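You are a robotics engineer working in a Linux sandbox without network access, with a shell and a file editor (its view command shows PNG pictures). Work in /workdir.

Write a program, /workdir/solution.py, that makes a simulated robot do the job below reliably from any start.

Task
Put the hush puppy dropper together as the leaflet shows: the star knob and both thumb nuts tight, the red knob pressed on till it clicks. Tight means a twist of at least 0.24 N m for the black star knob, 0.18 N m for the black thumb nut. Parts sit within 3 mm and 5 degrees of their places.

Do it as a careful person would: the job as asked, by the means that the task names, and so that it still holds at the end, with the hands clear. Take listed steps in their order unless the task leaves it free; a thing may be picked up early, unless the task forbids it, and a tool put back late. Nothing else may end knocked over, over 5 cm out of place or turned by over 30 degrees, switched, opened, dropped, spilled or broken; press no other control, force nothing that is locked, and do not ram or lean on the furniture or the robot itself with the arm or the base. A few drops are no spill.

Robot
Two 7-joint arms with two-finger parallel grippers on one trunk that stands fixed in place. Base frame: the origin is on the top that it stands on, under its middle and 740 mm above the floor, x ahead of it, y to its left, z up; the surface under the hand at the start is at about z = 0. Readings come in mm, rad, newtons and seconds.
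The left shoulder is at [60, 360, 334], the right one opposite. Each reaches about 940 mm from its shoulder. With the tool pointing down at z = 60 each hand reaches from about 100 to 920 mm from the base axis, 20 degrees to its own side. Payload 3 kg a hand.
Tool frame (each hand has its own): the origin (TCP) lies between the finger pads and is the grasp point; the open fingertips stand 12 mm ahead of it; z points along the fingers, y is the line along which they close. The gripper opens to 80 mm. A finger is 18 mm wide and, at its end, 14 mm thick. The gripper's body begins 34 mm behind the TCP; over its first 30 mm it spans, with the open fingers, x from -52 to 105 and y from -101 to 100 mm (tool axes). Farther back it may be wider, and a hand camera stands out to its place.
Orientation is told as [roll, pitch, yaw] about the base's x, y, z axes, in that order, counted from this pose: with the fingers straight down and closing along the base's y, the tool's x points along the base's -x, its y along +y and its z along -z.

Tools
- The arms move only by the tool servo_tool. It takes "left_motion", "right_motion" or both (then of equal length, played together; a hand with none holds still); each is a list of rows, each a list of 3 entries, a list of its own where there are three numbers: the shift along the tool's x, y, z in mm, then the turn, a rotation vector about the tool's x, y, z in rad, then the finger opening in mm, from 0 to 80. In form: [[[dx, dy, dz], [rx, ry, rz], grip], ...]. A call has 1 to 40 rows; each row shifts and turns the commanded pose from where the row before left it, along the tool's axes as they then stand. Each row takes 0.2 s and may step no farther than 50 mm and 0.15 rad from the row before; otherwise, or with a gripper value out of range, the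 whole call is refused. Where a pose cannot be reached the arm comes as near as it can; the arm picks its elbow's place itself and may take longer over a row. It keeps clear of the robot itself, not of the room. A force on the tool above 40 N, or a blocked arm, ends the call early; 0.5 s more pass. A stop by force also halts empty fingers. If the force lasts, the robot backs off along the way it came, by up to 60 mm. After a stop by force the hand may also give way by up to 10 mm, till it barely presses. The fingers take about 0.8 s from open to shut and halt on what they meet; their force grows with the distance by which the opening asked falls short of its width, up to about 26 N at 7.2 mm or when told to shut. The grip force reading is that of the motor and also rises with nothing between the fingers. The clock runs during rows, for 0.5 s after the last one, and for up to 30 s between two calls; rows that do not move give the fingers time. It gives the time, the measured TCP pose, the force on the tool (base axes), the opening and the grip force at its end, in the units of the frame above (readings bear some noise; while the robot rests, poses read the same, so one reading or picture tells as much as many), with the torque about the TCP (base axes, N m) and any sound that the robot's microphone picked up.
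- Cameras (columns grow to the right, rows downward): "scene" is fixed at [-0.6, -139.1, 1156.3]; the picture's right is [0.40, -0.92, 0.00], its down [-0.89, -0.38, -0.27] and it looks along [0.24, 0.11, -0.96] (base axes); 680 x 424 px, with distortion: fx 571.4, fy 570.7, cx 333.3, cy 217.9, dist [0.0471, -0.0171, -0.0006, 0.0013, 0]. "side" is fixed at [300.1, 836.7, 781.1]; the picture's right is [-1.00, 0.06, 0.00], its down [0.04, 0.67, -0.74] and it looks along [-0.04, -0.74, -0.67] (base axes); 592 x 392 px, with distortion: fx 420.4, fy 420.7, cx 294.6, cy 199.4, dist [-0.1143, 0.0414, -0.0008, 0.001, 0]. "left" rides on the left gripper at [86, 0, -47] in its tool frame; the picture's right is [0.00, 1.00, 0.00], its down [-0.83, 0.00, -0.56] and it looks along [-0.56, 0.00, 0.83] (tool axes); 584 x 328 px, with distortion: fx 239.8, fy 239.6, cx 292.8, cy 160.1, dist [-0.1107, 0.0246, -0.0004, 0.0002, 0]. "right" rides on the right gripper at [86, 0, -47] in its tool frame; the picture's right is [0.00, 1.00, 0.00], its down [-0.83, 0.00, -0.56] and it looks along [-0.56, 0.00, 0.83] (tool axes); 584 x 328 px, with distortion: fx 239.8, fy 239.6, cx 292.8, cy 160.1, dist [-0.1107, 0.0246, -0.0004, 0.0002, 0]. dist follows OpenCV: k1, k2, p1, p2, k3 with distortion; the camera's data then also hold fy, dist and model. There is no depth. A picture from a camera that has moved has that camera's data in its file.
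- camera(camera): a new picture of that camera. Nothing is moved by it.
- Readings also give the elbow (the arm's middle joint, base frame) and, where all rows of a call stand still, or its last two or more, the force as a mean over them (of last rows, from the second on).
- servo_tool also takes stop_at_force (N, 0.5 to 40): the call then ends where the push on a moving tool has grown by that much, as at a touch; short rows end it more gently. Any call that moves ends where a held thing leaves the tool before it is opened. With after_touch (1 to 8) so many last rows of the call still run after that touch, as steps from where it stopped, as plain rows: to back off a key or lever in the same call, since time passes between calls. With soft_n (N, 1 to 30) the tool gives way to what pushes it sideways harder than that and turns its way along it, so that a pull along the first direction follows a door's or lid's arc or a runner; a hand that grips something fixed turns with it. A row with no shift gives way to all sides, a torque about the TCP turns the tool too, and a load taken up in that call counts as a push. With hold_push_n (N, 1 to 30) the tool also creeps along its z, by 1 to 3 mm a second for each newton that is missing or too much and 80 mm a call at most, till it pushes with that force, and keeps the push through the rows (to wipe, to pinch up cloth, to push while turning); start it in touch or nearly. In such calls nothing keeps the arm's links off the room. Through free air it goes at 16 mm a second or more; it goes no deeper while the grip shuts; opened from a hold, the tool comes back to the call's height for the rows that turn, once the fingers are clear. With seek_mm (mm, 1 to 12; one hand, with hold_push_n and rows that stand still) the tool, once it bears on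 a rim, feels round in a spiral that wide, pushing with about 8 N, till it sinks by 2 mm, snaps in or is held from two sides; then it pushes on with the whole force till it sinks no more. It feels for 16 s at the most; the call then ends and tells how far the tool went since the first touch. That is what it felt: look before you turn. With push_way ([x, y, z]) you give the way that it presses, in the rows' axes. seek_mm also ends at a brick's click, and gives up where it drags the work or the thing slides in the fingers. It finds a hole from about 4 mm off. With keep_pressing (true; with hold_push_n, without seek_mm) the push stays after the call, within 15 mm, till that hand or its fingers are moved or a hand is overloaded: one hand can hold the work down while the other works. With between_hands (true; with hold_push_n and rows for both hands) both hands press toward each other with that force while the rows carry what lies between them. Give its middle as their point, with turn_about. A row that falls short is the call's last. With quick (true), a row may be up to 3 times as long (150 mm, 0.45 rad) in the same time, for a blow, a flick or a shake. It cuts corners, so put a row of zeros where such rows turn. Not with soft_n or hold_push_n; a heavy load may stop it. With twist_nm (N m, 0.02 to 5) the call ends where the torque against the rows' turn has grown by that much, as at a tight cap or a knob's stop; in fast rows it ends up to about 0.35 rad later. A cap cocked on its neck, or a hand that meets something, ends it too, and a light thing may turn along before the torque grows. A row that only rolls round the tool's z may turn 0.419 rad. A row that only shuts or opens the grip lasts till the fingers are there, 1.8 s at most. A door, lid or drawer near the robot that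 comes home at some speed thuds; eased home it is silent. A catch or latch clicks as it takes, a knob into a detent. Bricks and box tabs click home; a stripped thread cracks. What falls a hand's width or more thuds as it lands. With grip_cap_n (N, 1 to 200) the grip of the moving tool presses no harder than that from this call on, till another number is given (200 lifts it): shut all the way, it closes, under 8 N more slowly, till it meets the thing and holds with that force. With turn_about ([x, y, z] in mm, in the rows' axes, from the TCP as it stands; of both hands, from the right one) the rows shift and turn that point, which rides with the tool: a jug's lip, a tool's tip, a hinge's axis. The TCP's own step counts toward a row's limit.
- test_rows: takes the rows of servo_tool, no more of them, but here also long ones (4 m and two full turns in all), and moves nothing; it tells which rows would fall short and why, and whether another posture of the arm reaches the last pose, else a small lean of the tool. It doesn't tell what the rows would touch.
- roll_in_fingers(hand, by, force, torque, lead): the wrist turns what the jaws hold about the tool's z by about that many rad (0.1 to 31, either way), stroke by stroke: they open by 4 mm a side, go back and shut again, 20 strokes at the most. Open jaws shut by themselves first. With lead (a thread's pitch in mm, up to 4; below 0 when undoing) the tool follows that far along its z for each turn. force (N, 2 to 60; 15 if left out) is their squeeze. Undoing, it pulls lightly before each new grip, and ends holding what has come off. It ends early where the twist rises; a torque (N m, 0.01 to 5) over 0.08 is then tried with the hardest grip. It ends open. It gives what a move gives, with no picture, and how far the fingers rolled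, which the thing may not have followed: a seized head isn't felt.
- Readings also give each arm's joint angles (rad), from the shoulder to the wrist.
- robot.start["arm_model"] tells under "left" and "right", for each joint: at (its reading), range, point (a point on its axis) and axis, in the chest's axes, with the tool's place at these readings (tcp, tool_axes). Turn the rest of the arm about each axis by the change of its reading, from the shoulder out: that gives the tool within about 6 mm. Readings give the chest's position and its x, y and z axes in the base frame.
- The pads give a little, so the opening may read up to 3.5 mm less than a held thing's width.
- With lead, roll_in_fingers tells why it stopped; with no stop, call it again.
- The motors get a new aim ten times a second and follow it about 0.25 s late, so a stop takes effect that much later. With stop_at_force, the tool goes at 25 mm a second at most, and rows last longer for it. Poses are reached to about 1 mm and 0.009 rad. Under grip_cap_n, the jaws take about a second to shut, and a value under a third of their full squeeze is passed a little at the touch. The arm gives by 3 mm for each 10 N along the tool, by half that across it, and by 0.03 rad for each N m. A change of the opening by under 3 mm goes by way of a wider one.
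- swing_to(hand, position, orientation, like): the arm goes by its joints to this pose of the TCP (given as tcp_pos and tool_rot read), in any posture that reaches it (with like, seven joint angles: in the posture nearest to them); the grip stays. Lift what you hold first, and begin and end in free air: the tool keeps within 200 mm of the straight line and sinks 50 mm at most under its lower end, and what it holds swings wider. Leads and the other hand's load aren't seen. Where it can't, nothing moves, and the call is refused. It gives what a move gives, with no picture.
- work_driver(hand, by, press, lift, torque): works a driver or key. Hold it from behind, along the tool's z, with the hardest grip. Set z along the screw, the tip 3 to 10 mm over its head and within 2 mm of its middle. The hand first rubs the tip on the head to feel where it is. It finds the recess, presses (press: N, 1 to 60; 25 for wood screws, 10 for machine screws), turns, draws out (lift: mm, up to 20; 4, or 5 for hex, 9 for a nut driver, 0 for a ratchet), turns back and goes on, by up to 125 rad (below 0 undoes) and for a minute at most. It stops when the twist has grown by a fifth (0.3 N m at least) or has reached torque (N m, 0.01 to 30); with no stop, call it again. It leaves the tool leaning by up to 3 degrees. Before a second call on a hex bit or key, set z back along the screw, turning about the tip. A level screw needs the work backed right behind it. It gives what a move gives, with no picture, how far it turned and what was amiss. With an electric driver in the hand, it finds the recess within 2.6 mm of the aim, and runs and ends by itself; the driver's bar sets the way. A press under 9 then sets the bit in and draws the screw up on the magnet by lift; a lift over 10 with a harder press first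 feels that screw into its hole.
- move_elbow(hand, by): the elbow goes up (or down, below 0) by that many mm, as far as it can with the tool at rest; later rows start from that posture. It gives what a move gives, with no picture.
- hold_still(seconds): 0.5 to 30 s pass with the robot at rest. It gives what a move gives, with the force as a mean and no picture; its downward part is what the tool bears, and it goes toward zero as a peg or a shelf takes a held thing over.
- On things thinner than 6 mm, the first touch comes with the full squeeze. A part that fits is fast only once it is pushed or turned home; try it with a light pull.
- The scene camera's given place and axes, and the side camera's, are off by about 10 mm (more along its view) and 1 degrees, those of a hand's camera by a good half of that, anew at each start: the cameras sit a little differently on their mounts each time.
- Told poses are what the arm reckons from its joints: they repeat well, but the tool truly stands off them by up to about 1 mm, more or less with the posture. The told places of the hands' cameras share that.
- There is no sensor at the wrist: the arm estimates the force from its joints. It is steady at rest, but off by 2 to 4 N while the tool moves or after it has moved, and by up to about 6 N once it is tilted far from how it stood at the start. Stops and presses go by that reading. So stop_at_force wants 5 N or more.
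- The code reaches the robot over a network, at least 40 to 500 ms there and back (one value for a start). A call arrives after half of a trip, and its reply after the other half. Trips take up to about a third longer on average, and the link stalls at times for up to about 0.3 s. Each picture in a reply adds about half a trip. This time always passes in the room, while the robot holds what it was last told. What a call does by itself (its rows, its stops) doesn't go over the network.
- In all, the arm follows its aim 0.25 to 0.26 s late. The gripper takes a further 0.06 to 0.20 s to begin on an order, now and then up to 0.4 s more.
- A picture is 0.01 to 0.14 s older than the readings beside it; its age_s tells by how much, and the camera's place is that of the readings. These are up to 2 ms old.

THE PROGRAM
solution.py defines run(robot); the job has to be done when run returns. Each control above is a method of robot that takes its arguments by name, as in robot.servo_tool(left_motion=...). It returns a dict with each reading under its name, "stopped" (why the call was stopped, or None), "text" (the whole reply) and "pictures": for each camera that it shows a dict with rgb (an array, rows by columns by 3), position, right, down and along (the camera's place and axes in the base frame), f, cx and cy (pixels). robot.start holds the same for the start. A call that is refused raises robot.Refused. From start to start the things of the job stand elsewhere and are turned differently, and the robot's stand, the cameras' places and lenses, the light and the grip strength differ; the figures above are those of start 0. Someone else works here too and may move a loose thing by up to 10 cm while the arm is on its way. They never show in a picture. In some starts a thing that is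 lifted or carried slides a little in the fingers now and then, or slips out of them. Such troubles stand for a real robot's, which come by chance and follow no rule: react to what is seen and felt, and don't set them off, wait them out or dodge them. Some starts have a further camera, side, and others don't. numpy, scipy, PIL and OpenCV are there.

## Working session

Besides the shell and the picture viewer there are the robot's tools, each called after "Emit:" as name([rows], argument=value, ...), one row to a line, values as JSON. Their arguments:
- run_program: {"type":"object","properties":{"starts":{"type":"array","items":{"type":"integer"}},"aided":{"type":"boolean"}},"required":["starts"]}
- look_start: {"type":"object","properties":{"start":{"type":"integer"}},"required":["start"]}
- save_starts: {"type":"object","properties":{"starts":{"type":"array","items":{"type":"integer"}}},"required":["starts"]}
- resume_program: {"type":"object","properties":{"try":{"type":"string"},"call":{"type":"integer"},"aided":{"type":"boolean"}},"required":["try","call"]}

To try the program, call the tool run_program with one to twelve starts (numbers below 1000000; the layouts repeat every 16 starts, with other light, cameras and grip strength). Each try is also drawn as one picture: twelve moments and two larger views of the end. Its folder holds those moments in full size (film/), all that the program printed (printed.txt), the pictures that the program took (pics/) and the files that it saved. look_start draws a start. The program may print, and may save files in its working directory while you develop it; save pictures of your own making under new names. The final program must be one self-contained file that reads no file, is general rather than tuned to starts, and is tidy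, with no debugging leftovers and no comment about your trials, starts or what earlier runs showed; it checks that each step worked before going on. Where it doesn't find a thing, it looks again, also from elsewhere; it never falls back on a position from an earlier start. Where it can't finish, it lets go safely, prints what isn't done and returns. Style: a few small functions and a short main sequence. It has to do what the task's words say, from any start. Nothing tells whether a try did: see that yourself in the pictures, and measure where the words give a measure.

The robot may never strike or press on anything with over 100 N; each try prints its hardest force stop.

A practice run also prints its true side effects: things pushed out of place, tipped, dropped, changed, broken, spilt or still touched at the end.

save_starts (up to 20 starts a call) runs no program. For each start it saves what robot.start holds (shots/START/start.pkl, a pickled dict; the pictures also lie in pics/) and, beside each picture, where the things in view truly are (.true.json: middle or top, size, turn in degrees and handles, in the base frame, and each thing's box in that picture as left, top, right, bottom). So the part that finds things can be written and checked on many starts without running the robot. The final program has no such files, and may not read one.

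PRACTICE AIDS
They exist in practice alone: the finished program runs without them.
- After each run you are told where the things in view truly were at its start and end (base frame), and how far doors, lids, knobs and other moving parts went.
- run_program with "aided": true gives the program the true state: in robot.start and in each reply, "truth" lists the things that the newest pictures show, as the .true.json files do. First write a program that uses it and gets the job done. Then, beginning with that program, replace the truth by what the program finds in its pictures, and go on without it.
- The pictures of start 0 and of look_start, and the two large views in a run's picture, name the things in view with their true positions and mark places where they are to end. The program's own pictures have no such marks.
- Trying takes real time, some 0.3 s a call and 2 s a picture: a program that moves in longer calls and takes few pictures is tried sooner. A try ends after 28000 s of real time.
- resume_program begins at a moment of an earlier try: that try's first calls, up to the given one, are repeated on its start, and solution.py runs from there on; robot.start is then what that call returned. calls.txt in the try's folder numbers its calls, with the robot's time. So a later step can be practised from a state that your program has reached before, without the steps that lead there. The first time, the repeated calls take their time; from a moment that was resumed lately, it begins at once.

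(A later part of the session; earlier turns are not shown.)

```bash
cd /workdir && cat src/10_head.py src/20_shapes.py src/30_views.py
```

```text
"""Assembles the hush puppy dropper in the order of its leaflet.

The hand cameras are calibrated on a survey of the table. Parts are found by fitting
their shapes to the pictures, and are measured again before each grasp, in the hand
and once seated. Lengths are in mm, angles in rad, poses are 4 x 4 matrices.
"""
from collections import namedtuple
from functools import cache, cached_property
from itertools import combinations, product

import cv2
import numpy as np
from scipy import ndimage
from scipy.optimize import least_squares
from scipy.spatial import cKDTree
from scipy.spatial.distance import cdist
from scipy.spatial.transform import Rotation
from scipy.special import expit

X, Y, Z = np.eye(3)
DOWN = np.diag([-1.0, 1.0, -1.0, 1.0])
norm = np.linalg.norm


class Setback(Exception):
    """An action did not have the intended result."""


# ---------------------------------------------------------------- geometry

def frame(axes, origin):
    axes, origin = np.asarray(axes, float), np.asarray(origin, float)
    pose = np.zeros(np.broadcast_shapes(axes.shape[:-2], origin.shape[:-1]) + (4, 4))
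    pose[..., :3, :3], pose[..., :3, 3], pose[..., 3, 3] = axes, origin, 1
    return pose


def shift(offset):
    return frame(np.eye(3), offset)


def turn(vector, about=(0, 0, 0)):
    axes = Rotation.from_rotvec(vector).as_matrix()
    return frame(axes, about - axes @ about)


def turn_vector(pose):
    return Rotation.from_matrix(pose[..., :3, :3]).as_rotvec()


def inverse(pose):
    return np.linalg.inv(pose)


def apply(pose, points):
    return np.asarray(points) @ pose[:3, :3].T + pose[:3, 3]


def unit(vectors):
    return vectors / np.maximum(norm(vectors, axis=-1, keepdims=True), 1e-9)


def angles(count):
    return np.arange(count) * 2 * np.pi / count


def lean(pose):
    """The angle between a pose's z axis and the vertical."""
    return np.arccos(np.clip(pose[..., 2, 2], -1, 1))


def between(start, end, fractions):
    """Poses on the straight way from start to end."""
    fractions = np.asarray(fractions)[..., None]
    poses = start @ turn(fractions * turn_vector(inverse(start) @ end))
    poses[..., :3, 3] += fractions * (end[:3, 3] - start[:3, 3])
    return poses


def steps(start, end, length, angle):
    """The way from start to end, cut into steps of at most this length and angle."""
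    change = inverse(start) @ end
    count = int(max(norm(change[:3, 3]) / length, norm(turn_vector(change)) / angle)) + 1
    return between(start, end, np.arange(1, count + 1) / count)


# ---------------------------------------------------------------- shapes

def circle(radius, turns=angles(36)):
    return np.column_stack([radius * np.cos(turns), radius * np.sin(turns)])


def rectangle(x0, x1, y0, y1):
    return np.array([(x0, y0), (x1, y0), (x1, y1), (x0, y1)], float)


def loft(*levels):
    """A solid through counter-clockwise outlines, given as (outline, z) from the bottom up."""
    return np.array([np.column_stack([outline, np.full(len(outline), z)]) for outline, z in levels])


def prism(outline, z0, z1):
    return loft((outline, z0), (outline, z1))


def block(x0, x1, y0, y1, z0, z1):
    return prism(rectangle(x0, x1, y0, y1), z0, z1)


def bevelled(x0, x1, y0, y1, z0, z1, bevel):
    inner = rectangle(x0 + bevel, x1 - bevel, y0 + bevel, y1 - bevel).repeat(2, axis=0)
    out = -np.roll(circle(bevel, angles(4)).repeat(2, axis=0), -1, axis=0)
    return loft((inner + out / 100, z0), (inner + out, z0 + bevel), (inner + out, z1 - bevel), (inner + out / 100, z1))


def turned(*profile, at=(0, 0)):
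    return loft(*[(circle(radius) + at, z) for radius, z in profile])


def edge_pieces(solid, outward):
    """Short pieces of a solid's edges: middle, extent and the normals of both faces."""
    around, upward = np.roll(solid, -1, 1) - solid, np.diff(solid, axis=0)
    sides = outward * unit(np.cross(around[:-1] + around[1:], upward))
    cap = np.broadcast_to(Z, sides[:1].shape)
    faces = np.concatenate([-cap, sides, cap])
    edges = np.concatenate([np.stack([solid, around, faces[:-1], faces[1:]], 2),
                            np.stack([solid[:-1], upward, np.roll(sides, 1, 1), sides], 2)])
    for start, extent, first, second in edges.reshape(-1, 4, 3):
        count = int(norm(extent) / 2.5) + 1
        for index in range(count):
            yield start + extent * (index + 0.5) / count, extent / count, first, second


class Shape:
    """A rigid shape: its edges, the 1 mm cells that it fills and points on its surface."""

    def __init__(self, *solids, hollows=()):
        corners = np.concatenate([solid.reshape(-1, 3) for solid in solids])
        self.low = np.floor(corners.min(0)) - 1
        self.cells = np.zeros(np.ceil(corners.max(0) - self.low).astype(int) + 1, bool)
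        for solid, filled in [(s, True) for s in solids] + [(h, False) for h in hollows]:
            self._fill(solid, filled)
        self.edges = self._exposed([piece for solid in solids for piece in edge_pieces(solid, 1)]
                                   + [piece for hollow in hollows for piece in edge_pieces(hollow, -1)])
        self.centre = np.argwhere(self.cells).mean(0) + self.low + 0.5
        self.radius = norm(corners - self.centre, axis=1).max()
        skin = np.argwhere(self.cells & ~ndimage.binary_erosion(self.cells))
        skin = np.random.default_rng(0).permutation(skin)
        self.skin = skin[np.sort(np.unique(skin // 4, axis=0, return_index=True)[1])] + self.low + 0.5

    def _fill(self, solid, filled):
        solid = solid - self.low
        for lower, upper in zip(solid, solid[1:]):
            for level in range(round(lower[0, 2]), round(upper[0, 2])):
                share = np.clip((level + 0.5 - lower[0, 2]) / (upper[0, 2] - lower[0, 2]), 0, 1)
                outline = 5 * (lower + share * (upper - lower))[:, 1::-1]
                fine = np.zeros(5 * np.array(self.cells.shape[:2]), np.uint8)
                cv2.fillPoly(fine, [outline.astype(np.int32)], 1)
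                self.cells[fine[2::5, 2::5] > 0, level] = filled

    def _exposed(self, pieces):
        """The edge pieces that are not buried, each with a point in the air beside it."""
        middle, extent, first, second = np.array(pieces).transpose(1, 0, 2)
        first[self.contains(middle + 1.2 * unit(first + second))] *= -1
        beside = middle + 1.2 * unit(first + second)
        return np.array([middle, extent, first, second, beside])[:, ~self.contains(beside)]

    def contains(self, points):
        index = np.moveaxis((points - self.low).astype(np.int32), -1, 0)
        return self.cells.ravel()[np.ravel_multi_index(index, self.cells.shape, mode="clip")]

    def hides(self, points, eye):
        """Which points cannot be seen from the eye; both are given in the shape's frame."""
        ways = unit(eye - points)
        nearest = ((self.centre - points) * ways).sum(1)
        near = norm(points + np.maximum(nearest, 0)[:, None] * ways - self.centre, axis=1) < self.radius
        along = np.maximum(nearest[near] - self.radius, 0)[:, None] + np.arange(0, 2 * self.radius, 2.0)
        near[near] = self.contains(points[near, None] + along[..., None] * ways[near, None]).any(1)
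        return near


def arm_outline():
    half = np.vstack([circle(26, np.linspace(-1.48, -0.39, 7)), [(49.6, -9.8), (49.6, 9.8)],
                      circle(26, np.linspace(0.39, 0.82, 3)), [(17.7, 123.6)]])
    return np.vstack([half, half[::-1] * (-1, 1)])


def star_outline(mean_radius):
    return circle(mean_radius + 1.6 * np.cos(5 * angles(60)), angles(60))


def ball_profile(radius, height):
    return [(radius * np.cos(a), height + radius * np.sin(a)) for a in np.linspace(-0.86, 1.25, 11)]


SHAPES = {
    "stand": Shape(
        bevelled(-65, 65, -60, 130, 0, 16, 1.5), bevelled(-15, 15, 90, 120, 12, 88, 1.8),
        block(-9.8, 9.8, 95.2, 114.8, 88, 103.4), turned((3.8, 103), (3.8, 116.2), (2.8, 117.2), at=(0, 105)),
        loft((rectangle(-7, 7, 89, 90), 41), (rectangle(-7, 7, 28, 90), 80), (rectangle(-7, 7, 28, 90), 88)),
        turned((34, 16), (34, 20.5)), hollows=[turned((28, 16), (31, 20.5))]),
    "cup": Shape(turned((26.5, 0), (28.5, 26)), hollows=[turned((23.7, 3), (25.4, 26))]),
    "arm": Shape(
        prism(arm_outline(), 0, 16), *[turned((2.7, 16), (2.7, 38), (1.2, 44), at=(x, 0)) for x in (-38.8, 38.8)],
        hollows=[turned((16.6, 0), (16.6, 15), (17.6, 16)), block(-10.6, 10.6, 94.4, 115.6, 0, 16)]),
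    "star knob": Shape(
        turned((13, 0), (13, 15)),
        loft((star_outline(16.4), 15), (star_outline(16.4), 26), (star_outline(15), 28)),
        hollows=[turned((4.3, 0), (4.3, 15))]),
    "nozzle": Shape(
        turned((12.7, 0), (15.9, 10), (15.9, 34), (23, 34), (23, 42), (15, 42), (15, 53), (13.4, 56)),
        hollows=[turned((9, 0), (10.2, 56))]),
    "ring": Shape(turned((23.5, 0), (23.5, 5)), hollows=[turned((15.5, 0), (15.5, 5))]),
    "hopper": Shape(
        turned((24, 0), (24, 6), (19.5, 6), (19.5, 14), (52, 50), (52, 80)),
        block(51, 82, -13, 13, 68, 80), block(-82, -51, -13, 13, 68, 80), block(-38, 38, -7, 7, 0, 6),
        *[turned((3, 80), (3, 103), at=(x, 0)) for x in (-70, 70)],
        *[turned((8, 0), (8, 6), at=(x, 0)) for x in (-38.8, 38.8)],
        hollows=[turned((15.6, 0), (15.6, 15), (49, 51), (49, 80))]),
    "plunger": Shape(turned((6, 0), (9, 6), (9, 18), (14, 19), (14, 26), (7, 34), (6, 34), (6, 55), (10.5, 55),
                            (10.5, 59), (6, 59), (6, 116), (3.5, 116), (3.5, 125), (2, 128))),
    "spring": Shape(turned((9.7, 0), (9.7, 32.5)), hollows=[turned((7.2, 0), (7.2, 32.5))]),
    "bridge": Shape(block(-82, 82, -12, 12, 0, 10),
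                    hollows=[turned((r, 0), (r, 10), at=(x, 0)) for x, r in ((-70, 3.6), (0, 6.7), (70, 3.6))]),
    "thumb nut": Shape(turned((8.7, 0), (8.7, 4), (13.6, 4), (13.8, 9), (13.3, 14)), hollows=[turned((3.3, 0), (3.3, 14))]),
    "red knob": Shape(turned((10.4, 0), *ball_profile(16, 22.4)), hollows=[turned((3.7, 0), (3.7, 13))]),
    "pegs": Shape(
        turned((19, 0), (19, 7)), turned((7, 0), (7, 20), at=(0, 80)), turned((6, 0), (6, 12), at=(90, 0)),
        turned((14, 0), (14, 18), at=(85, 80)), *[block(-68, -32, y - 4, y + 4, 0, 8) for y in (-43, 33)]),
    "pads": Shape(block(-7.9, 8.7, 39.7, 49.3, -5, 9.9), block(-7.9, 8.7, -49.3, -39.7, -5, 9.9)),
    "finger": Shape(loft((rectangle(-13, 13, 10, 29), -40), (rectangle(-13, 13, 10, 29), -24),
                         (rectangle(-10.5, 10.5, -2, 19), -9), (rectangle(-10, 10, -2, 16), 13))),
}
REVERSIBLE = ("ring", "spring", "bridge")


class Part:
    """A thing of a known kind at a pose."""

    def __init__(self, kind, pose):
        self.kind, self.shape, self.pose = kind, SHAPES[kind], pose

    @property
    def centre(self):
        return apply(self.pose, self.shape.centre)

    @property
    def skin(self):
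        return apply(self.pose, self.shape.skin)

    def moved(self, change):
        return Part(self.kind, change @ self.pose)

    def hides(self, points, eye):
        back = inverse(self.pose)
        return self.shape.hides(apply(back, points + 3 * unit(eye - points)), apply(back, eye))


# ---------------------------------------------------------------- pictures

MOUNT = frame([[0, -0.8273, -0.5618], [1, 0, 0], [0, -0.5618, 0.8273]], [86, 0, -47])


def sample(image, pixels):
    """An image's values at (..., 2) pixel positions; zero outside of it."""
    count = pixels.size // 2
    where = np.zeros((count // 64 + 1, 64, 2), np.float32)
    where.reshape(-1, 2)[:count] = pixels.reshape(-1, 2)
    values = cv2.remap(image, where, None, cv2.INTER_LINEAR).reshape(where.size // 2, -1)
    return values[:count].reshape(pixels.shape[:-1] + image.shape[2:])


class View:
    """A hand camera's picture, with the tool pose, finger opening and load with which it was taken."""

    def __init__(self, picture, tool, opening, mount, load=None):
        self.picture, self.tool, self.opening, self.load = picture, tool, opening, load
        self.rgb = np.asarray(picture["rgb"], np.uint8)
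        self.pose = tool @ mount
        self.eye = self.pose[:3, 3]
        self.focal = np.array([picture["f"], picture.get("fy", picture["f"])])
        self.middle = np.array([picture["cx"], picture["cy"]])
        self.distortion = picture.get("dist", [0] * 5)

    def _distort(self, plane):
        k1, k2, p1, p2, k3 = self.distortion
        x, y = plane[..., 0], plane[..., 1]
        square = np.minimum(x * x + y * y, 4)
        scale = 1 + square * (k1 + square * (k2 + square * k3)) + 2 * (p1 * y + p2 * x)
        return np.stack([x * scale + p2 * square, y * scale + p1 * square], -1)

    def project(self, points):
        local = (points - self.eye) @ self.pose[:3, :3]
        plane = np.clip(local[..., :2] / np.maximum(local[..., 2:], 1e-3), -9, 9)
        return self._distort(plane) * self.focal + self.middle

    def rays(self, pixels):
        """The pixels' directions in the camera's axes."""
        plane = wanted = (pixels - self.middle) / self.focal
        for _ in range(12):
            plane = plane + wanted - self._distort(plane)
        return np.column_stack([plane, np.ones(len(plane))])

    def cover(self, *clouds):
        """A mask of the convex outlines of point clouds."""
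        mask = np.zeros(self.rgb.shape[:2], np.uint8)
        for cloud in clouds:
            cv2.fillConvexPoly(mask, cv2.convexHull(self.project(cloud).round().astype(np.int32)), 1)
        return mask

    @cached_property
    def clear(self):
        """1 where the picture is not taken up by the hand's own fingers or its load."""
        finger, sides = SHAPES["finger"].skin, () if self.opening is None else (1, -1)
        slices = [(finger[abs(finger[:, 2] - z) < 9] + self.opening / 2 * Y) * (1, side, 1)
                  for z in range(-35, 15, 8) for side in sides] + ([self.load.skin] if self.load else [])
        return np.pad(1 - self.cover(*[apply(self.tool, cloud) for cloud in slices])[3:-3, 3:-3], 3)

    @cached_property
    def slopes(self):
        """The colour gradients along columns and rows, relative to the local brightness."""
        smooth = cv2.GaussianBlur(self.rgb.astype(np.float32), (0, 0), 0.7)
        level = cv2.GaussianBlur(smooth.mean(2), (0, 0), 4)[..., None] + 30
        return [cv2.Scharr(smooth, -1, *order, scale=1 / 32) / level for order in ((1, 0), (0, 1))]

    @cached_property
    def colours(self):
        """How far each pixel (0 to 255) has each colour, judged against the wood of the table."""
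        r, g, b = np.log(cv2.GaussianBlur(self.rgb.astype(np.float32), (0, 0), 0.8) + 12).transpose(2, 0, 1)
        wooden = (abs(r - b - 0.45) < 0.2) & (r - g < 0.35) & (r > np.percentile(r, 30))
        warmth, level = np.median(np.append((r - b)[wooden], 0.4)), np.percentile(r, 70)
        red, teal, yellow = expit((r - g - 0.47) / 0.04), expit((g - r - 0.14) / 0.03), expit((g - b - 0.5) / 0.05)
        warm, dark = expit((r - b - 0.65 * warmth) / 0.025), expit((level - g - 0.62) / 0.1)
        plain = (1 - red) * (1 - teal)
        ground = plain * warm * expit((g - level + 1) / 0.1)
        shares = {"red": red, "teal": teal, "yellow": plain * yellow, "ground": ground,
                  "steel": (plain - ground) * expit((r - b + 0.15) / 0.025),
                  "white": plain * (1 - warm) * (1 - dark), "black": plain * dark * (1 - yellow)}
        return {name: (255 * share).astype(np.uint8) for name, share in shares.items()}

    @cached_property
    def edge_maps(self):
        """Nearness (0 to 255) to an edge, for eight directions, stacked one above the other."""
        maps, (du, dv) = [], self.slopes
        for nu, nv in circle(1, angles(16)[:8]).astype(np.float32):
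            strength = np.maximum(norm(du * nu + dv * nv, axis=-1) - norm(du * nv - dv * nu, axis=-1), 0)
            distinct = (255 * strength ** 2 / (strength ** 2 + 0.07 ** 2)).astype(np.uint8)
            maps.append(cv2.GaussianBlur(cv2.dilate(distinct, np.ones((3, 3))), (0, 0), 1.2) * self.clear)
        return np.vstack(maps)

    def sees(self, points):
        return sample(self.clear, self.project(points)) > 0

    def contrast(self, pixels, normals):
        """The strength of edges that run across the normals at these pixels."""
        du, dv = (sample(slope, pixels) for slope in self.slopes)
        nu, nv = normals[..., :1], normals[..., 1:]
        return np.maximum(norm(du * nu + dv * nv, axis=-1) - norm(du * nv - dv * nu, axis=-1), 0)

    def outline(self, part, others=(), most=500):
        """A part's visible edges: points, pixels, normals in the picture and weights."""
        middle, extent, first, second, beside = part.shape.edges
        eye = apply(inverse(part.pose), self.eye)
        facing = [((eye - middle) * face).sum(1) > 0 for face in (first, second)]
        rim = facing[0] != facing[1]
        keep = np.flatnonzero(rim | facing[0] & ((first * second).sum(1) < 0.8))
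        keep = keep[::len(keep) // most + 1]
        keep = keep[~part.shape.hides(beside[keep], eye)]
        for other in others:
            if other is not part:
                keep = keep[~other.hides(apply(part.pose, middle[keep]), self.eye)]
        keep = keep[self.sees(apply(part.pose, middle[keep]))]
        points = apply(part.pose, middle[keep])
        pixels = self.project(points)
        along = 10 * (self.project(apply(part.pose, middle[keep] + extent[keep] / 10)) - pixels)
        weights = np.minimum(norm(along, axis=1), 4) * np.where(rim[keep], 1, 0.5)
        return points, pixels, unit(along)[:, ::-1] * (1, -1), weights

    def nearest_edges(self, pixels, normals, reach):
        """How far along the normals the picture's edges lie, and how distinct they are (0 to 1)."""
        offsets = np.arange(-reach - 0.5, reach + 0.6, 0.5)
        profile = self.contrast(pixels[:, None] + offsets[:, None] * normals[:, None], normals[:, None])
        before, here, after = profile[:, :-2], profile[:, 1:-1], profile[:, 2:]
        places = offsets[1:-1] + 0.25 * (after - before) / np.maximum(2 * here - before - after, 1e-6)
        distinct = here ** 2 / (here ** 2 + 0.05 ** 2) * (here >= before) * (here > after)
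        best = np.arange(len(pixels)), (distinct * here ** 0.3 / (1 + (2 * places / reach) ** 2)).argmax(1)
        return np.clip(places[best], -reach, reach), distinct[best]


# ---------------------------------------------------------------- measuring

def edge_equations(parts, views, others, pivot, reach):
    """For each visible edge piece: its pixel motion per shift and turn, its miss, distinctness and weight."""
    rows = [np.zeros((0, 9))]
    for view, part in product(views, parts):
        points, pixels, normals, weights = view.outline(part, [*parts, *others])
        if len(points):
            motion = ((view.project(points[:, None] + 0.1 * np.eye(3)) - pixels[:, None]) * normals[:, None]).sum(2) * 10
            rows.append(np.column_stack([motion, np.cross(points - pivot, motion),
                                         *view.nearest_edges(pixels, normals, reach), weights]))
    rows = np.concatenate(rows)
    return rows[:, :6], *rows[:, 6:].T


def fit(parts, views, slack, others=(), reaches=(6, 4, 3, 2, 2)):
    """The rigid motion that lays the parts' edges on those in the pictures.

    slack gives the expected size of the shifts along, and the turns about, the base axes.
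    """
    pivot, total, change = parts[-1].centre, np.zeros(6), np.eye(4)
    stiffness = np.diag(20 / np.square(slack))
    for reach in reaches:
        motion, miss, distinct, weight = edge_equations(
            [part.moved(change) for part in parts], views, others, pivot + total[:3], reach)
        step = np.zeros(6)
        for scale in (0.6, 0.4, 0.3, 0.25, 0.25):
            trusted = motion.T * distinct * weight / (1 + ((miss - motion @ step) / (scale * reach)) ** 2)
            step = np.linalg.solve(trusted @ motion + stiffness, trusted @ miss - stiffness @ total)
        change = shift(step[:3]) @ turn(step[3:], pivot + total[:3]) @ change
        total += step
    return change


def support(parts, views, others=()):
    """The share of the parts' visible edges that the pictures confirm."""
    _, miss, distinct, weight = edge_equations(parts, views, others, 0, 2)
    return (weight * distinct / (1 + (miss / 1.2) ** 4)).sum() / (weight.sum() + 10)


def matched_rays(views):
    """Features that two views share: the views' indices and the rays in both."""
    sift, found = cv2.SIFT_create(contrastThreshold=0.015, enable_precise_upscale=True), []
    for view in views:
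        spots, traits = sift.detectAndCompute(view.rgb, cv2.erode(view.clear, np.ones((25, 25))))
        found.append((view.rays(np.reshape([spot.pt for spot in spots], (-1, 2))), traits))
    matches = [(i, j, found[i][0][best.queryIdx], found[j][0][best.trainIdx])
               for i, j in combinations(range(len(views)), 2) if min(len(found[i][0]), len(found[j][0])) > 1
               for best, runner_up in cv2.BFMatcher().knnMatch(found[i][1], found[j][1], k=2)
               if best.distance < 0.8 * runner_up.distance]
    return [np.array(column) for column in zip(*matches)]


def landmarks(views):
    """Points on patterned surfaces, where matched rays meet in clusters."""
    first, second, *rays = matched_rays(views)
    poses = np.array([view.pose for view in views])
    a, b = (unit(np.einsum("nij,nj->ni", poses[index, :3, :3], ray)) for index, ray in zip((first, second), rays))
    base, normal = poses[second, :3, 3] - poses[first, :3, 3], np.cross(a, b)
    points = poses[first, :3, 3] + a * ((np.cross(base, b) * normal).sum(1) / ((normal ** 2).sum(1) + 1e-9))[:, None]
    points = points[(abs((base * unit(normal)).sum(1)) < 2) & (norm(normal, axis=1) > 0.15)]
    return points[cKDTree(points).query(points, 4)[0][:, -1] < 15]


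def calibrate(views):
    """The camera's pose on the hand for which matched rays meet and the open pads are in their places."""
    first, second, first_rays, second_rays = matched_rays(views)
    tools = np.array([view.tool for view in views])

    def misses(mount, keep=slice(None)):
        one, two = tools[first[keep]] @ mount, tools[second[keep]] @ mount
        a = np.einsum("nij,nj->ni", one[:, :3, :3], first_rays[keep])
        b = np.einsum("nij,nj->ni", two[:, :3, :3], second_rays[keep])
        planes = np.cross(one[:, :3, 3] - two[:, :3, 3], [a, b])
        return views[0].focal[0] * (planes[0] * b).sum(1) / np.sqrt((planes ** 2).sum((0, 2)) + 1)

    def improved(mount, gate, may_shift):
        def changed(change):
            return shift(may_shift * change[:3]) @ turn(change[3:] / 1000) @ mount

        keep = abs(misses(mount)) < gate
        return changed(least_squares(lambda change: misses(changed(change), keep), np.zeros(6),
                                     loss="cauchy", f_scale=gate / 4).x)

    mount = MOUNT
    for gate in (15, 4, 1.5):
        mount = improved(mount, gate, True)
    in_hand = [View(view.picture, np.eye(4), None, mount) for view in views]
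    offset = fit([Part("pads", np.eye(4))], in_hand, (9, 9, 9, 1e-4, 1e-4, 1e-4), reaches=(12, 8, 5, 3, 2))
    print("pads", offset[:3, 3], len(first))  # dev
    return improved(improved(inverse(offset) @ mount, 4, False), 1.5, False)
```

```bash
cd /workdir && cat src/40_find.py src/50_arm.py
```

```text
# ---------------------------------------------------------------- finding

CELL = 5
TABLE = np.stack(np.meshgrid(np.arange(20, 700, CELL), np.arange(-640, 760, CELL), 0.0, indexing="ij"), -1)[:, :, 0]
FREE = (15, 15, 15, 0.5, 0.5, 0.5)
LEVEL = (15, 15, 15, 1e-4, 1e-4, 0.5)


def attitudes(leans, headings, spins=1):
    """Orientations: spun about the own axis, leant over by these degrees, and headed all round."""
    return [turn(Z * heading) @ turn(X * np.radians(degrees)) @ turn(Z * spin / 2)
            for degrees, heading, spin in product(leans, angles(headings), angles(spins))]


TUMBLED = attitudes([0, 180], 1) + attitudes([30, 150], 8) + attitudes([60, 90, 120], 14)

# A kind's colour, the height and size of its patch from above, the likeness of a sure match, its ways of resting.
Look = namedtuple("Look", "colour height size sure rests")
LOOKS = {
    "stand": Look("teal", 15, 45, 0.55, attitudes([0], 60)),
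    "bridge": Look("teal", 18, 12, 0.7, attitudes([0], 72)[:36] + attitudes([90], 72)[:36]),
    "arm": Look("white", 20, 18, 0.6, attitudes([0, 168], 60)),
    "hopper": Look("steel", 70, 28, 0.5, attitudes([0], 48)[:24] + attitudes([62], 36) + attitudes([180], 48)[:24]),
    "ring": Look("red", 14, 15, 0.62, attitudes([0], 1) + attitudes([30], 8)),
    "plunger": Look("red", 26, 9, 0.5, attitudes([0], 1) + attitudes([75, 93], 48)),
    "red knob": Look("red", 24, 10, 0.72, TUMBLED),
    "cup": Look("white", 22, 18, 0.72, TUMBLED),
    "nozzle": Look("white", 34, 14, 0.6, TUMBLED),
    "thumb nut": Look("black", 13, 8, 0.76, TUMBLED),
    "star knob": Look("black", 22, 11, 0.66, TUMBLED),
    "spring": Look("steel", 20, 6, 0.6, attitudes([0], 1) + attitudes([60], 14) + attitudes([90], 24)[:12]),
}


def top_view(views, colour, height, hidden_by=()):
    """The mean share of a colour over the table at this height."""
    total, count = np.zeros((2,) + TABLE.shape[:2])
    for view in views:
        pixels, shown = view.project(TABLE + height * Z), view.clear * (1 - view.cover(*hidden_by))
        total += sample(view.colours[colour] * shown, pixels) / 255
        count += sample(shown, pixels)
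    return total / (count + 0.3)


def likely_spots(kind, views, known, count=8):
    """Places where a patch of the kind's colour and size lies amid bare table."""
    colour, height, size = LOOKS[kind][:3]
    share, bare = top_view(views, colour, height), top_view(views, "ground", 4) > 0.6
    xx, xy, yy = (ndimage.gaussian_filter(share, size / CELL, order, mode="nearest") for order in ((2, 0), 1, (0, 2)))
    patches = -(xx + yy + np.hypot(xx - yy, 2 * xy)) * (size / CELL) ** 2
    patches *= ndimage.gaussian_filter(1.0 * bare, (20 + size) / CELL, mode="constant")
    peaks = (patches == ndimage.maximum_filter(patches, 5)) & (patches > 0.001)
    spots = TABLE[peaks][np.argsort(-patches[peaks])] + height * Z
    for part in known:
        spots = spots[cKDTree(part.skin[:, :2]).query(spots[:, :2])[0] > 6]
    return spots[:count]


def rough_match(part, views):
    """The part shifted to where its edges and colour match the pictures best, with a score."""
    probes, best = [], np.zeros(3)
    for view in views:
        _, pixels, normals, weights = view.outline(part, most=100)
        if len(pixels):
            pick = np.searchsorted(weights.cumsum(), np.linspace(0.01, 0.99, 50) * weights.sum())
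            layer = np.round(np.arctan2(normals[pick, 1], normals[pick, 0]) * 8 / np.pi) % 8
            probes.append((view, pixels[pick] + np.outer(layer, (0, len(view.rgb))),
                           view.project(apply(part.pose, part.shape.skin[:25]))))
    for span, heights in ((np.linspace(-0.9, 0.9, 9 + 2 * int(part.shape.radius / 14)) * part.shape.radius, [8]),
                          (np.linspace(-5, 5, 5), [-8, 0, 8])):
        shifts = best + np.stack(np.meshgrid(span, span, heights), -1).reshape(-1, 3)
        scores = np.zeros(len(shifts))
        for view, edges, inside in probes:
            slide = view.project(part.centre + shifts) - view.project(part.centre)
            scores += sample(view.edge_maps, edges[:, None] + slide).mean(0)
            scores += sample(view.colours[LOOKS[part.kind].colour], inside[:, None] + slide).mean(0) / 2
        best = shifts[scores.argmax()]
    return scores.max(), part.moved(shift(best))


def likeness(part, views, others=()):
    """How well the pictures show this part at this pose, by edges and colour (0 to 1)."""
    points, shares = part.skin[:150], [np.zeros(10)]
    if part.kind == "plunger":
        points = apply(part.pose, part.shape.skin[abs(part.shape.skin[:, 2] - 26) < 7])
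    for view in views:
        shown = view.sees(points)
        for other in others:
            if other is not part:
                shown &= ~other.hides(points, view.eye)
        shares.append(sample(view.colours[LOOKS[part.kind].colour], view.project(points))[shown] / 255)
    return support([part], views, others) * min(0.3 + 1.4 * np.concatenate(shares).mean(), 1)


def settle(part, views, others=(), reaches=(6, 4, 3, 2, 2)):
    """The part fitted to the pictures; exactly upright unless they clearly show a lean."""
    part = part.moved(fit([part], views, FREE, others, reaches))
    if part.kind in REVERSIBLE and lean(part.pose) > np.pi / 2:
        part = Part(part.kind, part.pose @ turn(np.pi * X, part.shape.centre))
    if lean(part.pose) > 0.3:
        return part
    level = part.moved(turn(unit(np.cross(part.pose[:3, 2], Z)) * lean(part.pose), part.centre))
    level = level.moved(fit([level], views, LEVEL, others, (3, 2)))
    return level if support([level], views, others) > support([part], views, others) - 0.06 else part


def overlap(part, others):
    return any(other.shape.contains(apply(inverse(other.pose), part.skin)).mean() > 0.15
               or part.shape.contains(apply(inverse(part.pose), other.skin)).mean() > 0.15 for other in others)


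def match(kind, spot, rests, views, known):
    """Poses near a spot that a part of this kind could have, each with its likeness."""
    views = sorted((view for view in views if view.sees(spot[None])[0]), key=lambda view: norm(view.eye - spot))[:6]
    others = [part for part in known if norm(part.centre - spot) < part.shape.radius + SHAPES[kind].radius + 20]
    guesses = []
    for part in [Part(kind, rest) for rest in rests if len(views) > 1]:
        patch = apply(part.pose, 26 * Z) if kind == "plunger" else part.centre
        guesses.append(rough_match(part.moved(shift([*(spot - patch)[:2], -part.skin[:, 2].min()])), views[:4]))
    fits = [settle(part, views, others) for _, part in sorted(guesses, key=lambda guess: -guess[0])[:1 + len(rests) // 25]]
    return [(likeness(part, views, others) + 0.03 * (lean(part.pose) < 0.01), part) for part in fits
            if -5 < part.skin[:, 2].min() < 25 and not overlap(part, others)]


def find(kind, views, known):
    """What may be a part of this kind, besides the known ones: likeness and part, the best first."""
    spots, matches = likely_spots(kind, views, known), []
    for upright, spot in product((True, False), spots):
        matches += match(kind, spot, [rest for rest in LOOKS[kind].rests if (lean(rest) < 0.01) == upright], views, known)
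        if any(score > LOOKS[kind].sure for score, _ in matches):
            break
    return sorted(matches, key=lambda found: -found[0])


# ---------------------------------------------------------------- the arms

HAND_SPHERES = np.array([(0, 0, -170, 85), (0, 0, -120, 85), (0, 70, -65, 62), (0, -70, -65, 62), (80, 0, -60, 68)])
SPHERE_RADII = np.append(np.repeat([105, 98, 95], 6), HAND_SPHERES[:, 3])


class Arm:
    """One arm with its gripper and camera. load is the part that it has in a hold, posed in the tool's frame."""

    def __init__(self, robot, side, readings):
        self.robot, self.side, self.readings = robot, side, readings
        self.mount, self.opening, self.load, self.hold = MOUNT, 80.0, None, None
        model = readings["arm_model"][side]
        chest = frame(np.transpose(readings["chest axes"]), readings["chest position"])
        self.zero, self.limits = np.array(model["at"]), np.transpose(model["range"])
        self.points, self.axes = apply(chest, model["point"]), unit(model["axis"] @ chest[:3, :3].T)
        self.zero_pose = chest @ frame(np.transpose(model["tool_axes"]), model["tcp"])

    def chain(self, joints):
        """For rows of joint angles: the tool poses, and each joint's point and axis."""
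        pose, points, axes = np.tile(np.eye(4), (len(joints), 1, 1)), [], []
        for angle, point, axis in zip((joints - self.zero).T, self.points, self.axes):
            points.append(pose[:, :3, :3] @ point + pose[:, :3, 3])
            axes.append(pose[:, :3, :3] @ axis)
            pose = pose @ turn(angle[:, None] * axis, point)
        return pose @ self.zero_pose, np.stack(points, 1), np.stack(axes, 1)

    def postures(self, goals):
        """Elbow-up joint angles for tool poses, and their strain: infinite where out of reach."""
        wrist = goals[:, :3, 3] - 200 * goals[:, :3, 2] - self.points[0]
        bearing = np.arctan2(wrist[:, 1], wrist[:, 0])
        yaw = np.arctan2(-goals[:, 1, 0] - goals[:, 0, 1], goals[:, 1, 1] - goals[:, 0, 0])
        joints, middle = np.tile([0, 0, 0, 2.3, 0, 0.85, 0], (len(goals), 1)), self.limits[:, 6].mean()
        joints[:, 0] = self.axes[0, 2] * bearing
        joints[:, 6] = (self.axes[0, 2] * (bearing - yaw) - middle + np.pi) % (2 * np.pi) + middle - np.pi
        for _ in range(40):
            pose, points, axes = self.chain(joints)
            error = np.hstack([(goals - pose)[:, :3, 3], 250 * turn_vector(goals @ inverse(pose))])
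            effect = np.concatenate([np.cross(axes, pose[:, None, :3, 3] - points), 250 * axes], 2)
            step = effect @ np.linalg.solve(effect.transpose(0, 2, 1) @ effect + 400 * np.eye(6), error[..., None])
            step = step[..., 0] / np.maximum(abs(step).max(1) / 0.25, 1)
            joints = np.clip(joints + step, self.limits[0] + 0.1, self.limits[1] - 0.1)
        spare = np.minimum(joints - self.limits[0], self.limits[1] - joints)
        strain = np.exp(-spare / 0.15).sum(1) + np.exp(-(joints[:, 3] - 0.6) / 0.2) + 0.3 * joints[:, 2] ** 2
        return joints, np.where(norm(error, axis=1) < 1, strain, np.inf)

    def spheres(self, joints):
        """The middles of the spheres that stand for the upper arm, forearm, wrist and hand."""
        poses, points, _ = self.chain(joints)
        links = np.linspace(points[:, [1, 3, 4]], points[:, [3, 4, 6]], 6, axis=2).reshape(len(joints), -1, 3)
        return np.hstack([links, HAND_SPHERES[:, :3] @ poses[:, :3, :3].transpose(0, 2, 1) + poses[:, None, :3, 3]])

    def elbow_edge(self, joints):
        """The least y that the elbow takes up."""
        _, points, axes = self.chain(joints)
        return points[:, 3, 1] - 60 * abs(axes[:, 3, 1]) - 65

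    def reading(self, name):
        return np.array(self.readings[f"{self.side}_{name}"], float)

    @property
    def pose(self):
        return frame(Rotation.from_euler("xyz", self.reading("tool_rot")).as_matrix(), self.reading("tcp_pos")) @ DOWN

    @property
    def width(self):
        return float(self.reading("gripper_width"))

    def call(self, tool, **arguments):
        reply = getattr(self.robot, tool)(**arguments)
        self.readings.update(reply)
        if self.load and self.width < self.hold.width / 2:
            self.load = None
            raise Setback(f"the {self.hold.kind} slipped out of the fingers")
        return reply

    def rows(self, poses):
        changes = inverse([self.pose, *poses[:-1]]) @ poses
        return [[change[:3, 3].tolist(), turn_vector(change).tolist(), self.opening] for change in changes]

    def servo(self, poses, **options):
        return self.call("servo_tool", **{f"{self.side}_motion": self.rows(poses)}, **options)

    def can_follow(self, *goals):
        return "every row is in reach" in self.call("test_rows", **{f"{self.side}_motion": self.rows(goals)})["text"]

    def follow(self, goals, step, **options):
        """Moves straight from goal to goal and tells what stopped it. A load that only slides does not."""
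        poses = np.concatenate([steps(start, end, step, 0.12) for start, end in zip((self.pose, *goals), goals)])
        for first in range(0, len(poses), 40):
            stop = self.servo(poses[first:first + 40], **options)["stopped"]
            if stop and "left the tool" in stop:
                return self.follow(poses[norm(poses - self.pose, axis=(1, 2)).argmin():], step, **options)
            if stop:
                return stop
        return None

    def glide(self, *goals, step=35):
        """Moves through free air."""
        if stop := self.follow(goals, step):
            raise Setback(f"the {self.side} hand was stopped ({stop})")

    def feel(self, goal, force=6):
        """Moves straight and slowly; tells whether a touch ended the move."""
        return bool(self.follow([goal], 2.5, stop_at_force=force))

    def push(self, force, rows=5, **options):
        """Presses straight down with this force."""
        return self.servo([self.pose] * rows, hold_push_n=force, push_way=(-self.pose[2, :3]).tolist(), **options)

    def swing(self, goal):
        orientation = Rotation.from_matrix((goal @ DOWN)[:3, :3]).as_euler("xyz")
        reply = self.call("swing_to", hand=self.side, position=goal[:3, 3].tolist(),
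                          orientation=orientation.tolist(), like=self.postures(goal[None])[0][0].tolist())
        if reply["stopped"]:
            raise Setback(f"the {self.side} arm was stopped ({reply['stopped']})")

    def grip(self, opening, force=200):
        self.opening = float(np.clip(opening, 0, 80))
        self.servo([self.pose] * 2, grip_cap_n=force)

    def has_hold(self):
        return max(self.hold.width - 6, self.hold.width / 2) < self.width < self.hold.width + 4

    def roll(self, angle, pitch, about, speed=0.4, **options):
        """Turns the hand about an axis along its fingers, following a thread; tells what stopped it."""
        count = int(abs(angle) / speed) + 1
        rows = [[[0, 0, pitch * angle / count / 2 / np.pi], [0, 0, angle / count], self.opening]] * count
        return self.call("servo_tool", **{f"{self.side}_motion": rows}, turn_about=[*about[:2], 0], **options)["stopped"]

    def look(self):
        self.call("hold_still", seconds=0.5)
        picture = self.call("camera", camera=self.side)["pictures"][self.side]
        return View(picture, self.pose, self.width, self.mount, self.load)


# ---------------------------------------------------------------- free space

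def hand_boxes(width, opening):
    """The hand's half on tool +y as boxes: lower and upper corners, and the gap wanted round each."""
    inner, outer = width / 2, opening / 2
    boxes = np.array([(-9.5, inner, -9, 9.5, outer + 15, 10.5, 3), (-11, inner, -17, 11, outer + 22, -9, 4),
                      (-12, inner + 6, -34, 12, outer + 27, -17, 4), (-32, 0, -110, 32, 103, -34, 8),
                      (-52, 0, -95, 105, 22, -34, 8), (-55, 0, -210, 55, 55, -110, 20)])
    return boxes[:, :3], boxes[:, 3:6], boxes[:, 6]


def hand_gaps(boxes, tool, points):
    """The distances of points from the hand, in units of the wanted gap."""
    low, high, wanted = boxes
    local = (points - tool[:3, 3]) @ tool[:3, :3]
    local[:, 1] = abs(local[:, 1])
    near = (local[:, 2] < 22) & (local[:, 1] < 130) & (abs(local[:, 0] - 20) < 120)
    gaps, local = np.full(len(points), 9.0), local[near, None]
    gaps[near] = (norm(local - np.clip(local, low, high), axis=2) / wanted).min(1)
    return gaps


def gap_cost(gaps):
    return 2 * np.exp(-2 * np.maximum(gaps, 0)) + BLOCKED * (gaps < 0.15)


def column(x, y, radii, heights):
    levels = np.arange(10, heights[-1], 15)
    return turned(*zip(np.interp(levels, heights, radii), levels), at=(x, y)).reshape(-1, 3)


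BLOCKED = 100
CEILING, RIGHT_WALL = 390, -550
HAND_UNDERSIDE = np.array([*product((0,), (-50, 0, 50), (12,)), *product((-40, 40), (-100, -50, 0, 50, 100), (-34, -110)),
                           *product((105,), (0,), (-34, -95)), *product((-60, 60), (-60, 60), (-170, -250, -330))])
TRUNK = np.vstack([column(0, 0, (50, 48, 0), (0, 130, 165)), column(-60, 0, (26, 26), (0, 800)),
                   *[column(60, y, (78, 60, 65, 105, 105, 60), (0, 140, 220, 290, 370, 410)) for y in (360, -360)]])


class Room:
    """What is known of the table: loose and seated parts, the boards, and space not seen to be free."""

    def __init__(self):
        self.loose, self.seated, self.fixtures = [], [], []
        self.floor, self.bare = np.zeros(TABLE.shape[:2]), np.zeros(TABLE.shape[:2], bool)
        self.unseen, self.risk = np.zeros((0, 3)), np.zeros(0)

    def things(self, without=None):
        return [part for part in self.loose + self.seated + self.fixtures if part is not without]

    def chart(self, views):
        """Maps the boards and the bare table, and clears the space through which they were seen."""
        outlines = [part.skin for part in self.loose + self.seated]
        patches, _ = ndimage.label(top_view(views, "ground", 4, outlines) > 0.6)
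        self.bare = ndimage.binary_fill_holes(patches == np.bincount(patches[patches > 0]).argmax())
        yellow = ndimage.binary_opening(self.bare * top_view(views, "yellow", 8, outlines) > 0.5, iterations=2)
        patches, count = ndimage.label(ndimage.binary_dilation(yellow, iterations=5))
        self.floor[:] = 0
        for label in range(1, count + 1):
            cv2.fillConvexPoly(self.floor, cv2.convexHull(np.argwhere((yellow * patches).T == label)), 8)
        cells = TABLE[::3, ::3][~self.bare[::3, ::3], None] + np.arange(20, 280, 15)[:, None] * Z
        free = np.zeros(cells.shape[:2], bool)
        for view in views:
            ground = cv2.morphologyEx(view.colours["ground"] * view.clear, cv2.MORPH_OPEN, np.ones((7, 7)))
            landing = view.eye + (cells - view.eye) * view.eye[2] / np.maximum(view.eye - cells, 1)[..., 2:]
            free |= (self.lookup(self.bare, landing) > 0) & (sample(ground, view.project(cells)) > 128)
        self.unseen, marks = cells[free.cumsum(1) == 0], landmarks(views)
        marks = marks[self.lookup(self.bare, marks) == 0]
        beneath = (marks[:, None] - np.arange(10, 280, 15)[:, None] * Z).reshape(-1, 3)
        self.risk = 0.004 + 0.3 * np.exp(-self.unseen[:, 2] / 30) + 3 * (cKDTree(beneath).query(self.unseen)[0] < 18)

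    @staticmethod
    def lookup(chart, points):
        return sample(chart.astype(np.float32), (points - TABLE[0, 0])[..., 1::-1] / CELL)

    def skins(self, without=None):
        return np.vstack([np.zeros((0, 3)), *[part.skin for part in self.things(without)]])

    def obstacles(self, without=None):
        return np.vstack([TRUNK, self.skins(without)])

    def crowding(self, tools, width, opening, without=None):
        """A cost for each tool pose that grows as the hand nears anything."""
        boxes = low, high, wanted = hand_boxes(width, opening)
        corners = np.array([np.where(pick, low, high) * (1, side, 1) for *pick, side in product(*[(0, 1)] * 3, (1, -1))])
        middle, spread = tools[:, :3, 3].mean(0), norm(np.ptp(tools[:, :3, 3], axis=0)) + 260
        solid, near = self.obstacles(without), norm(self.unseen - middle, axis=1) < spread
        solid, unseen, risk, costs = solid[norm(solid - middle, axis=1) < spread], self.unseen[near], self.risk[near], []
        for tool in tools:
            placed = apply(tool, corners)
            gap = ((placed[..., 2] - self.lookup(self.floor, placed)) / wanted).min()
            costs.append(gap_cost(2 * gap) + gap_cost((TABLE[-1, 0, 0] - placed[..., 0].max()) / 20))
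            if costs[-1] < BLOCKED:
                costs[-1] += gap_cost(hand_gaps(boxes, tool, solid).min(initial=9))
                costs[-1] += risk[hand_gaps(boxes, tool, unseen) < 1].sum()
        return np.array(costs)

    def headroom(self, tools, load):
        """How far each tool pose has to rise for the hand and its load to be well above everything."""
        cloud = np.vstack([self.skins(), self.unseen[(self.risk > 1) | (self.unseen[:, 2] < 90)]])
        tops = np.full(TABLE.shape[:2], 35.0 if load else 140.0 if self.bare.any() else 250.0)
        cells = np.ravel_multi_index(((cloud - TABLE[0, 0])[:, :2].T / CELL).astype(int), tops.shape, mode="clip")
        np.maximum.at(tops.ravel(), cells, cloud[:, 2])
        body = np.vstack([HAND_UNDERSIDE, load.skin[:100]]) if load else HAND_UNDERSIDE
        placed = body @ tools[:, :3, :3].transpose(0, 2, 1) + tools[:, None, :3, 3]
        return (self.lookup(ndimage.maximum_filter(tops, 17), placed) + 35 - placed[..., 2]).max(1)

    def distance_to_tall(self, spots, without):
        cloud = np.vstack([self.obstacles(without), self.unseen])
        return cKDTree(cloud[cloud[:, 2] > 45, :2]).query(spots[:, :2])[0]

    def free_spots(self, radius, without):
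        """Places on the table or a board with this much level, empty room round them."""
        empty = self.bare & (ndimage.morphological_gradient(self.floor, 3) == 0)
        spots = (TABLE + self.floor[..., None] * Z)[ndimage.distance_transform_edt(empty) * CELL > min(radius, 50)]
        return spots[cKDTree(self.obstacles(without)[:, :2]).query(spots[:, :2])[0] > radius]
```

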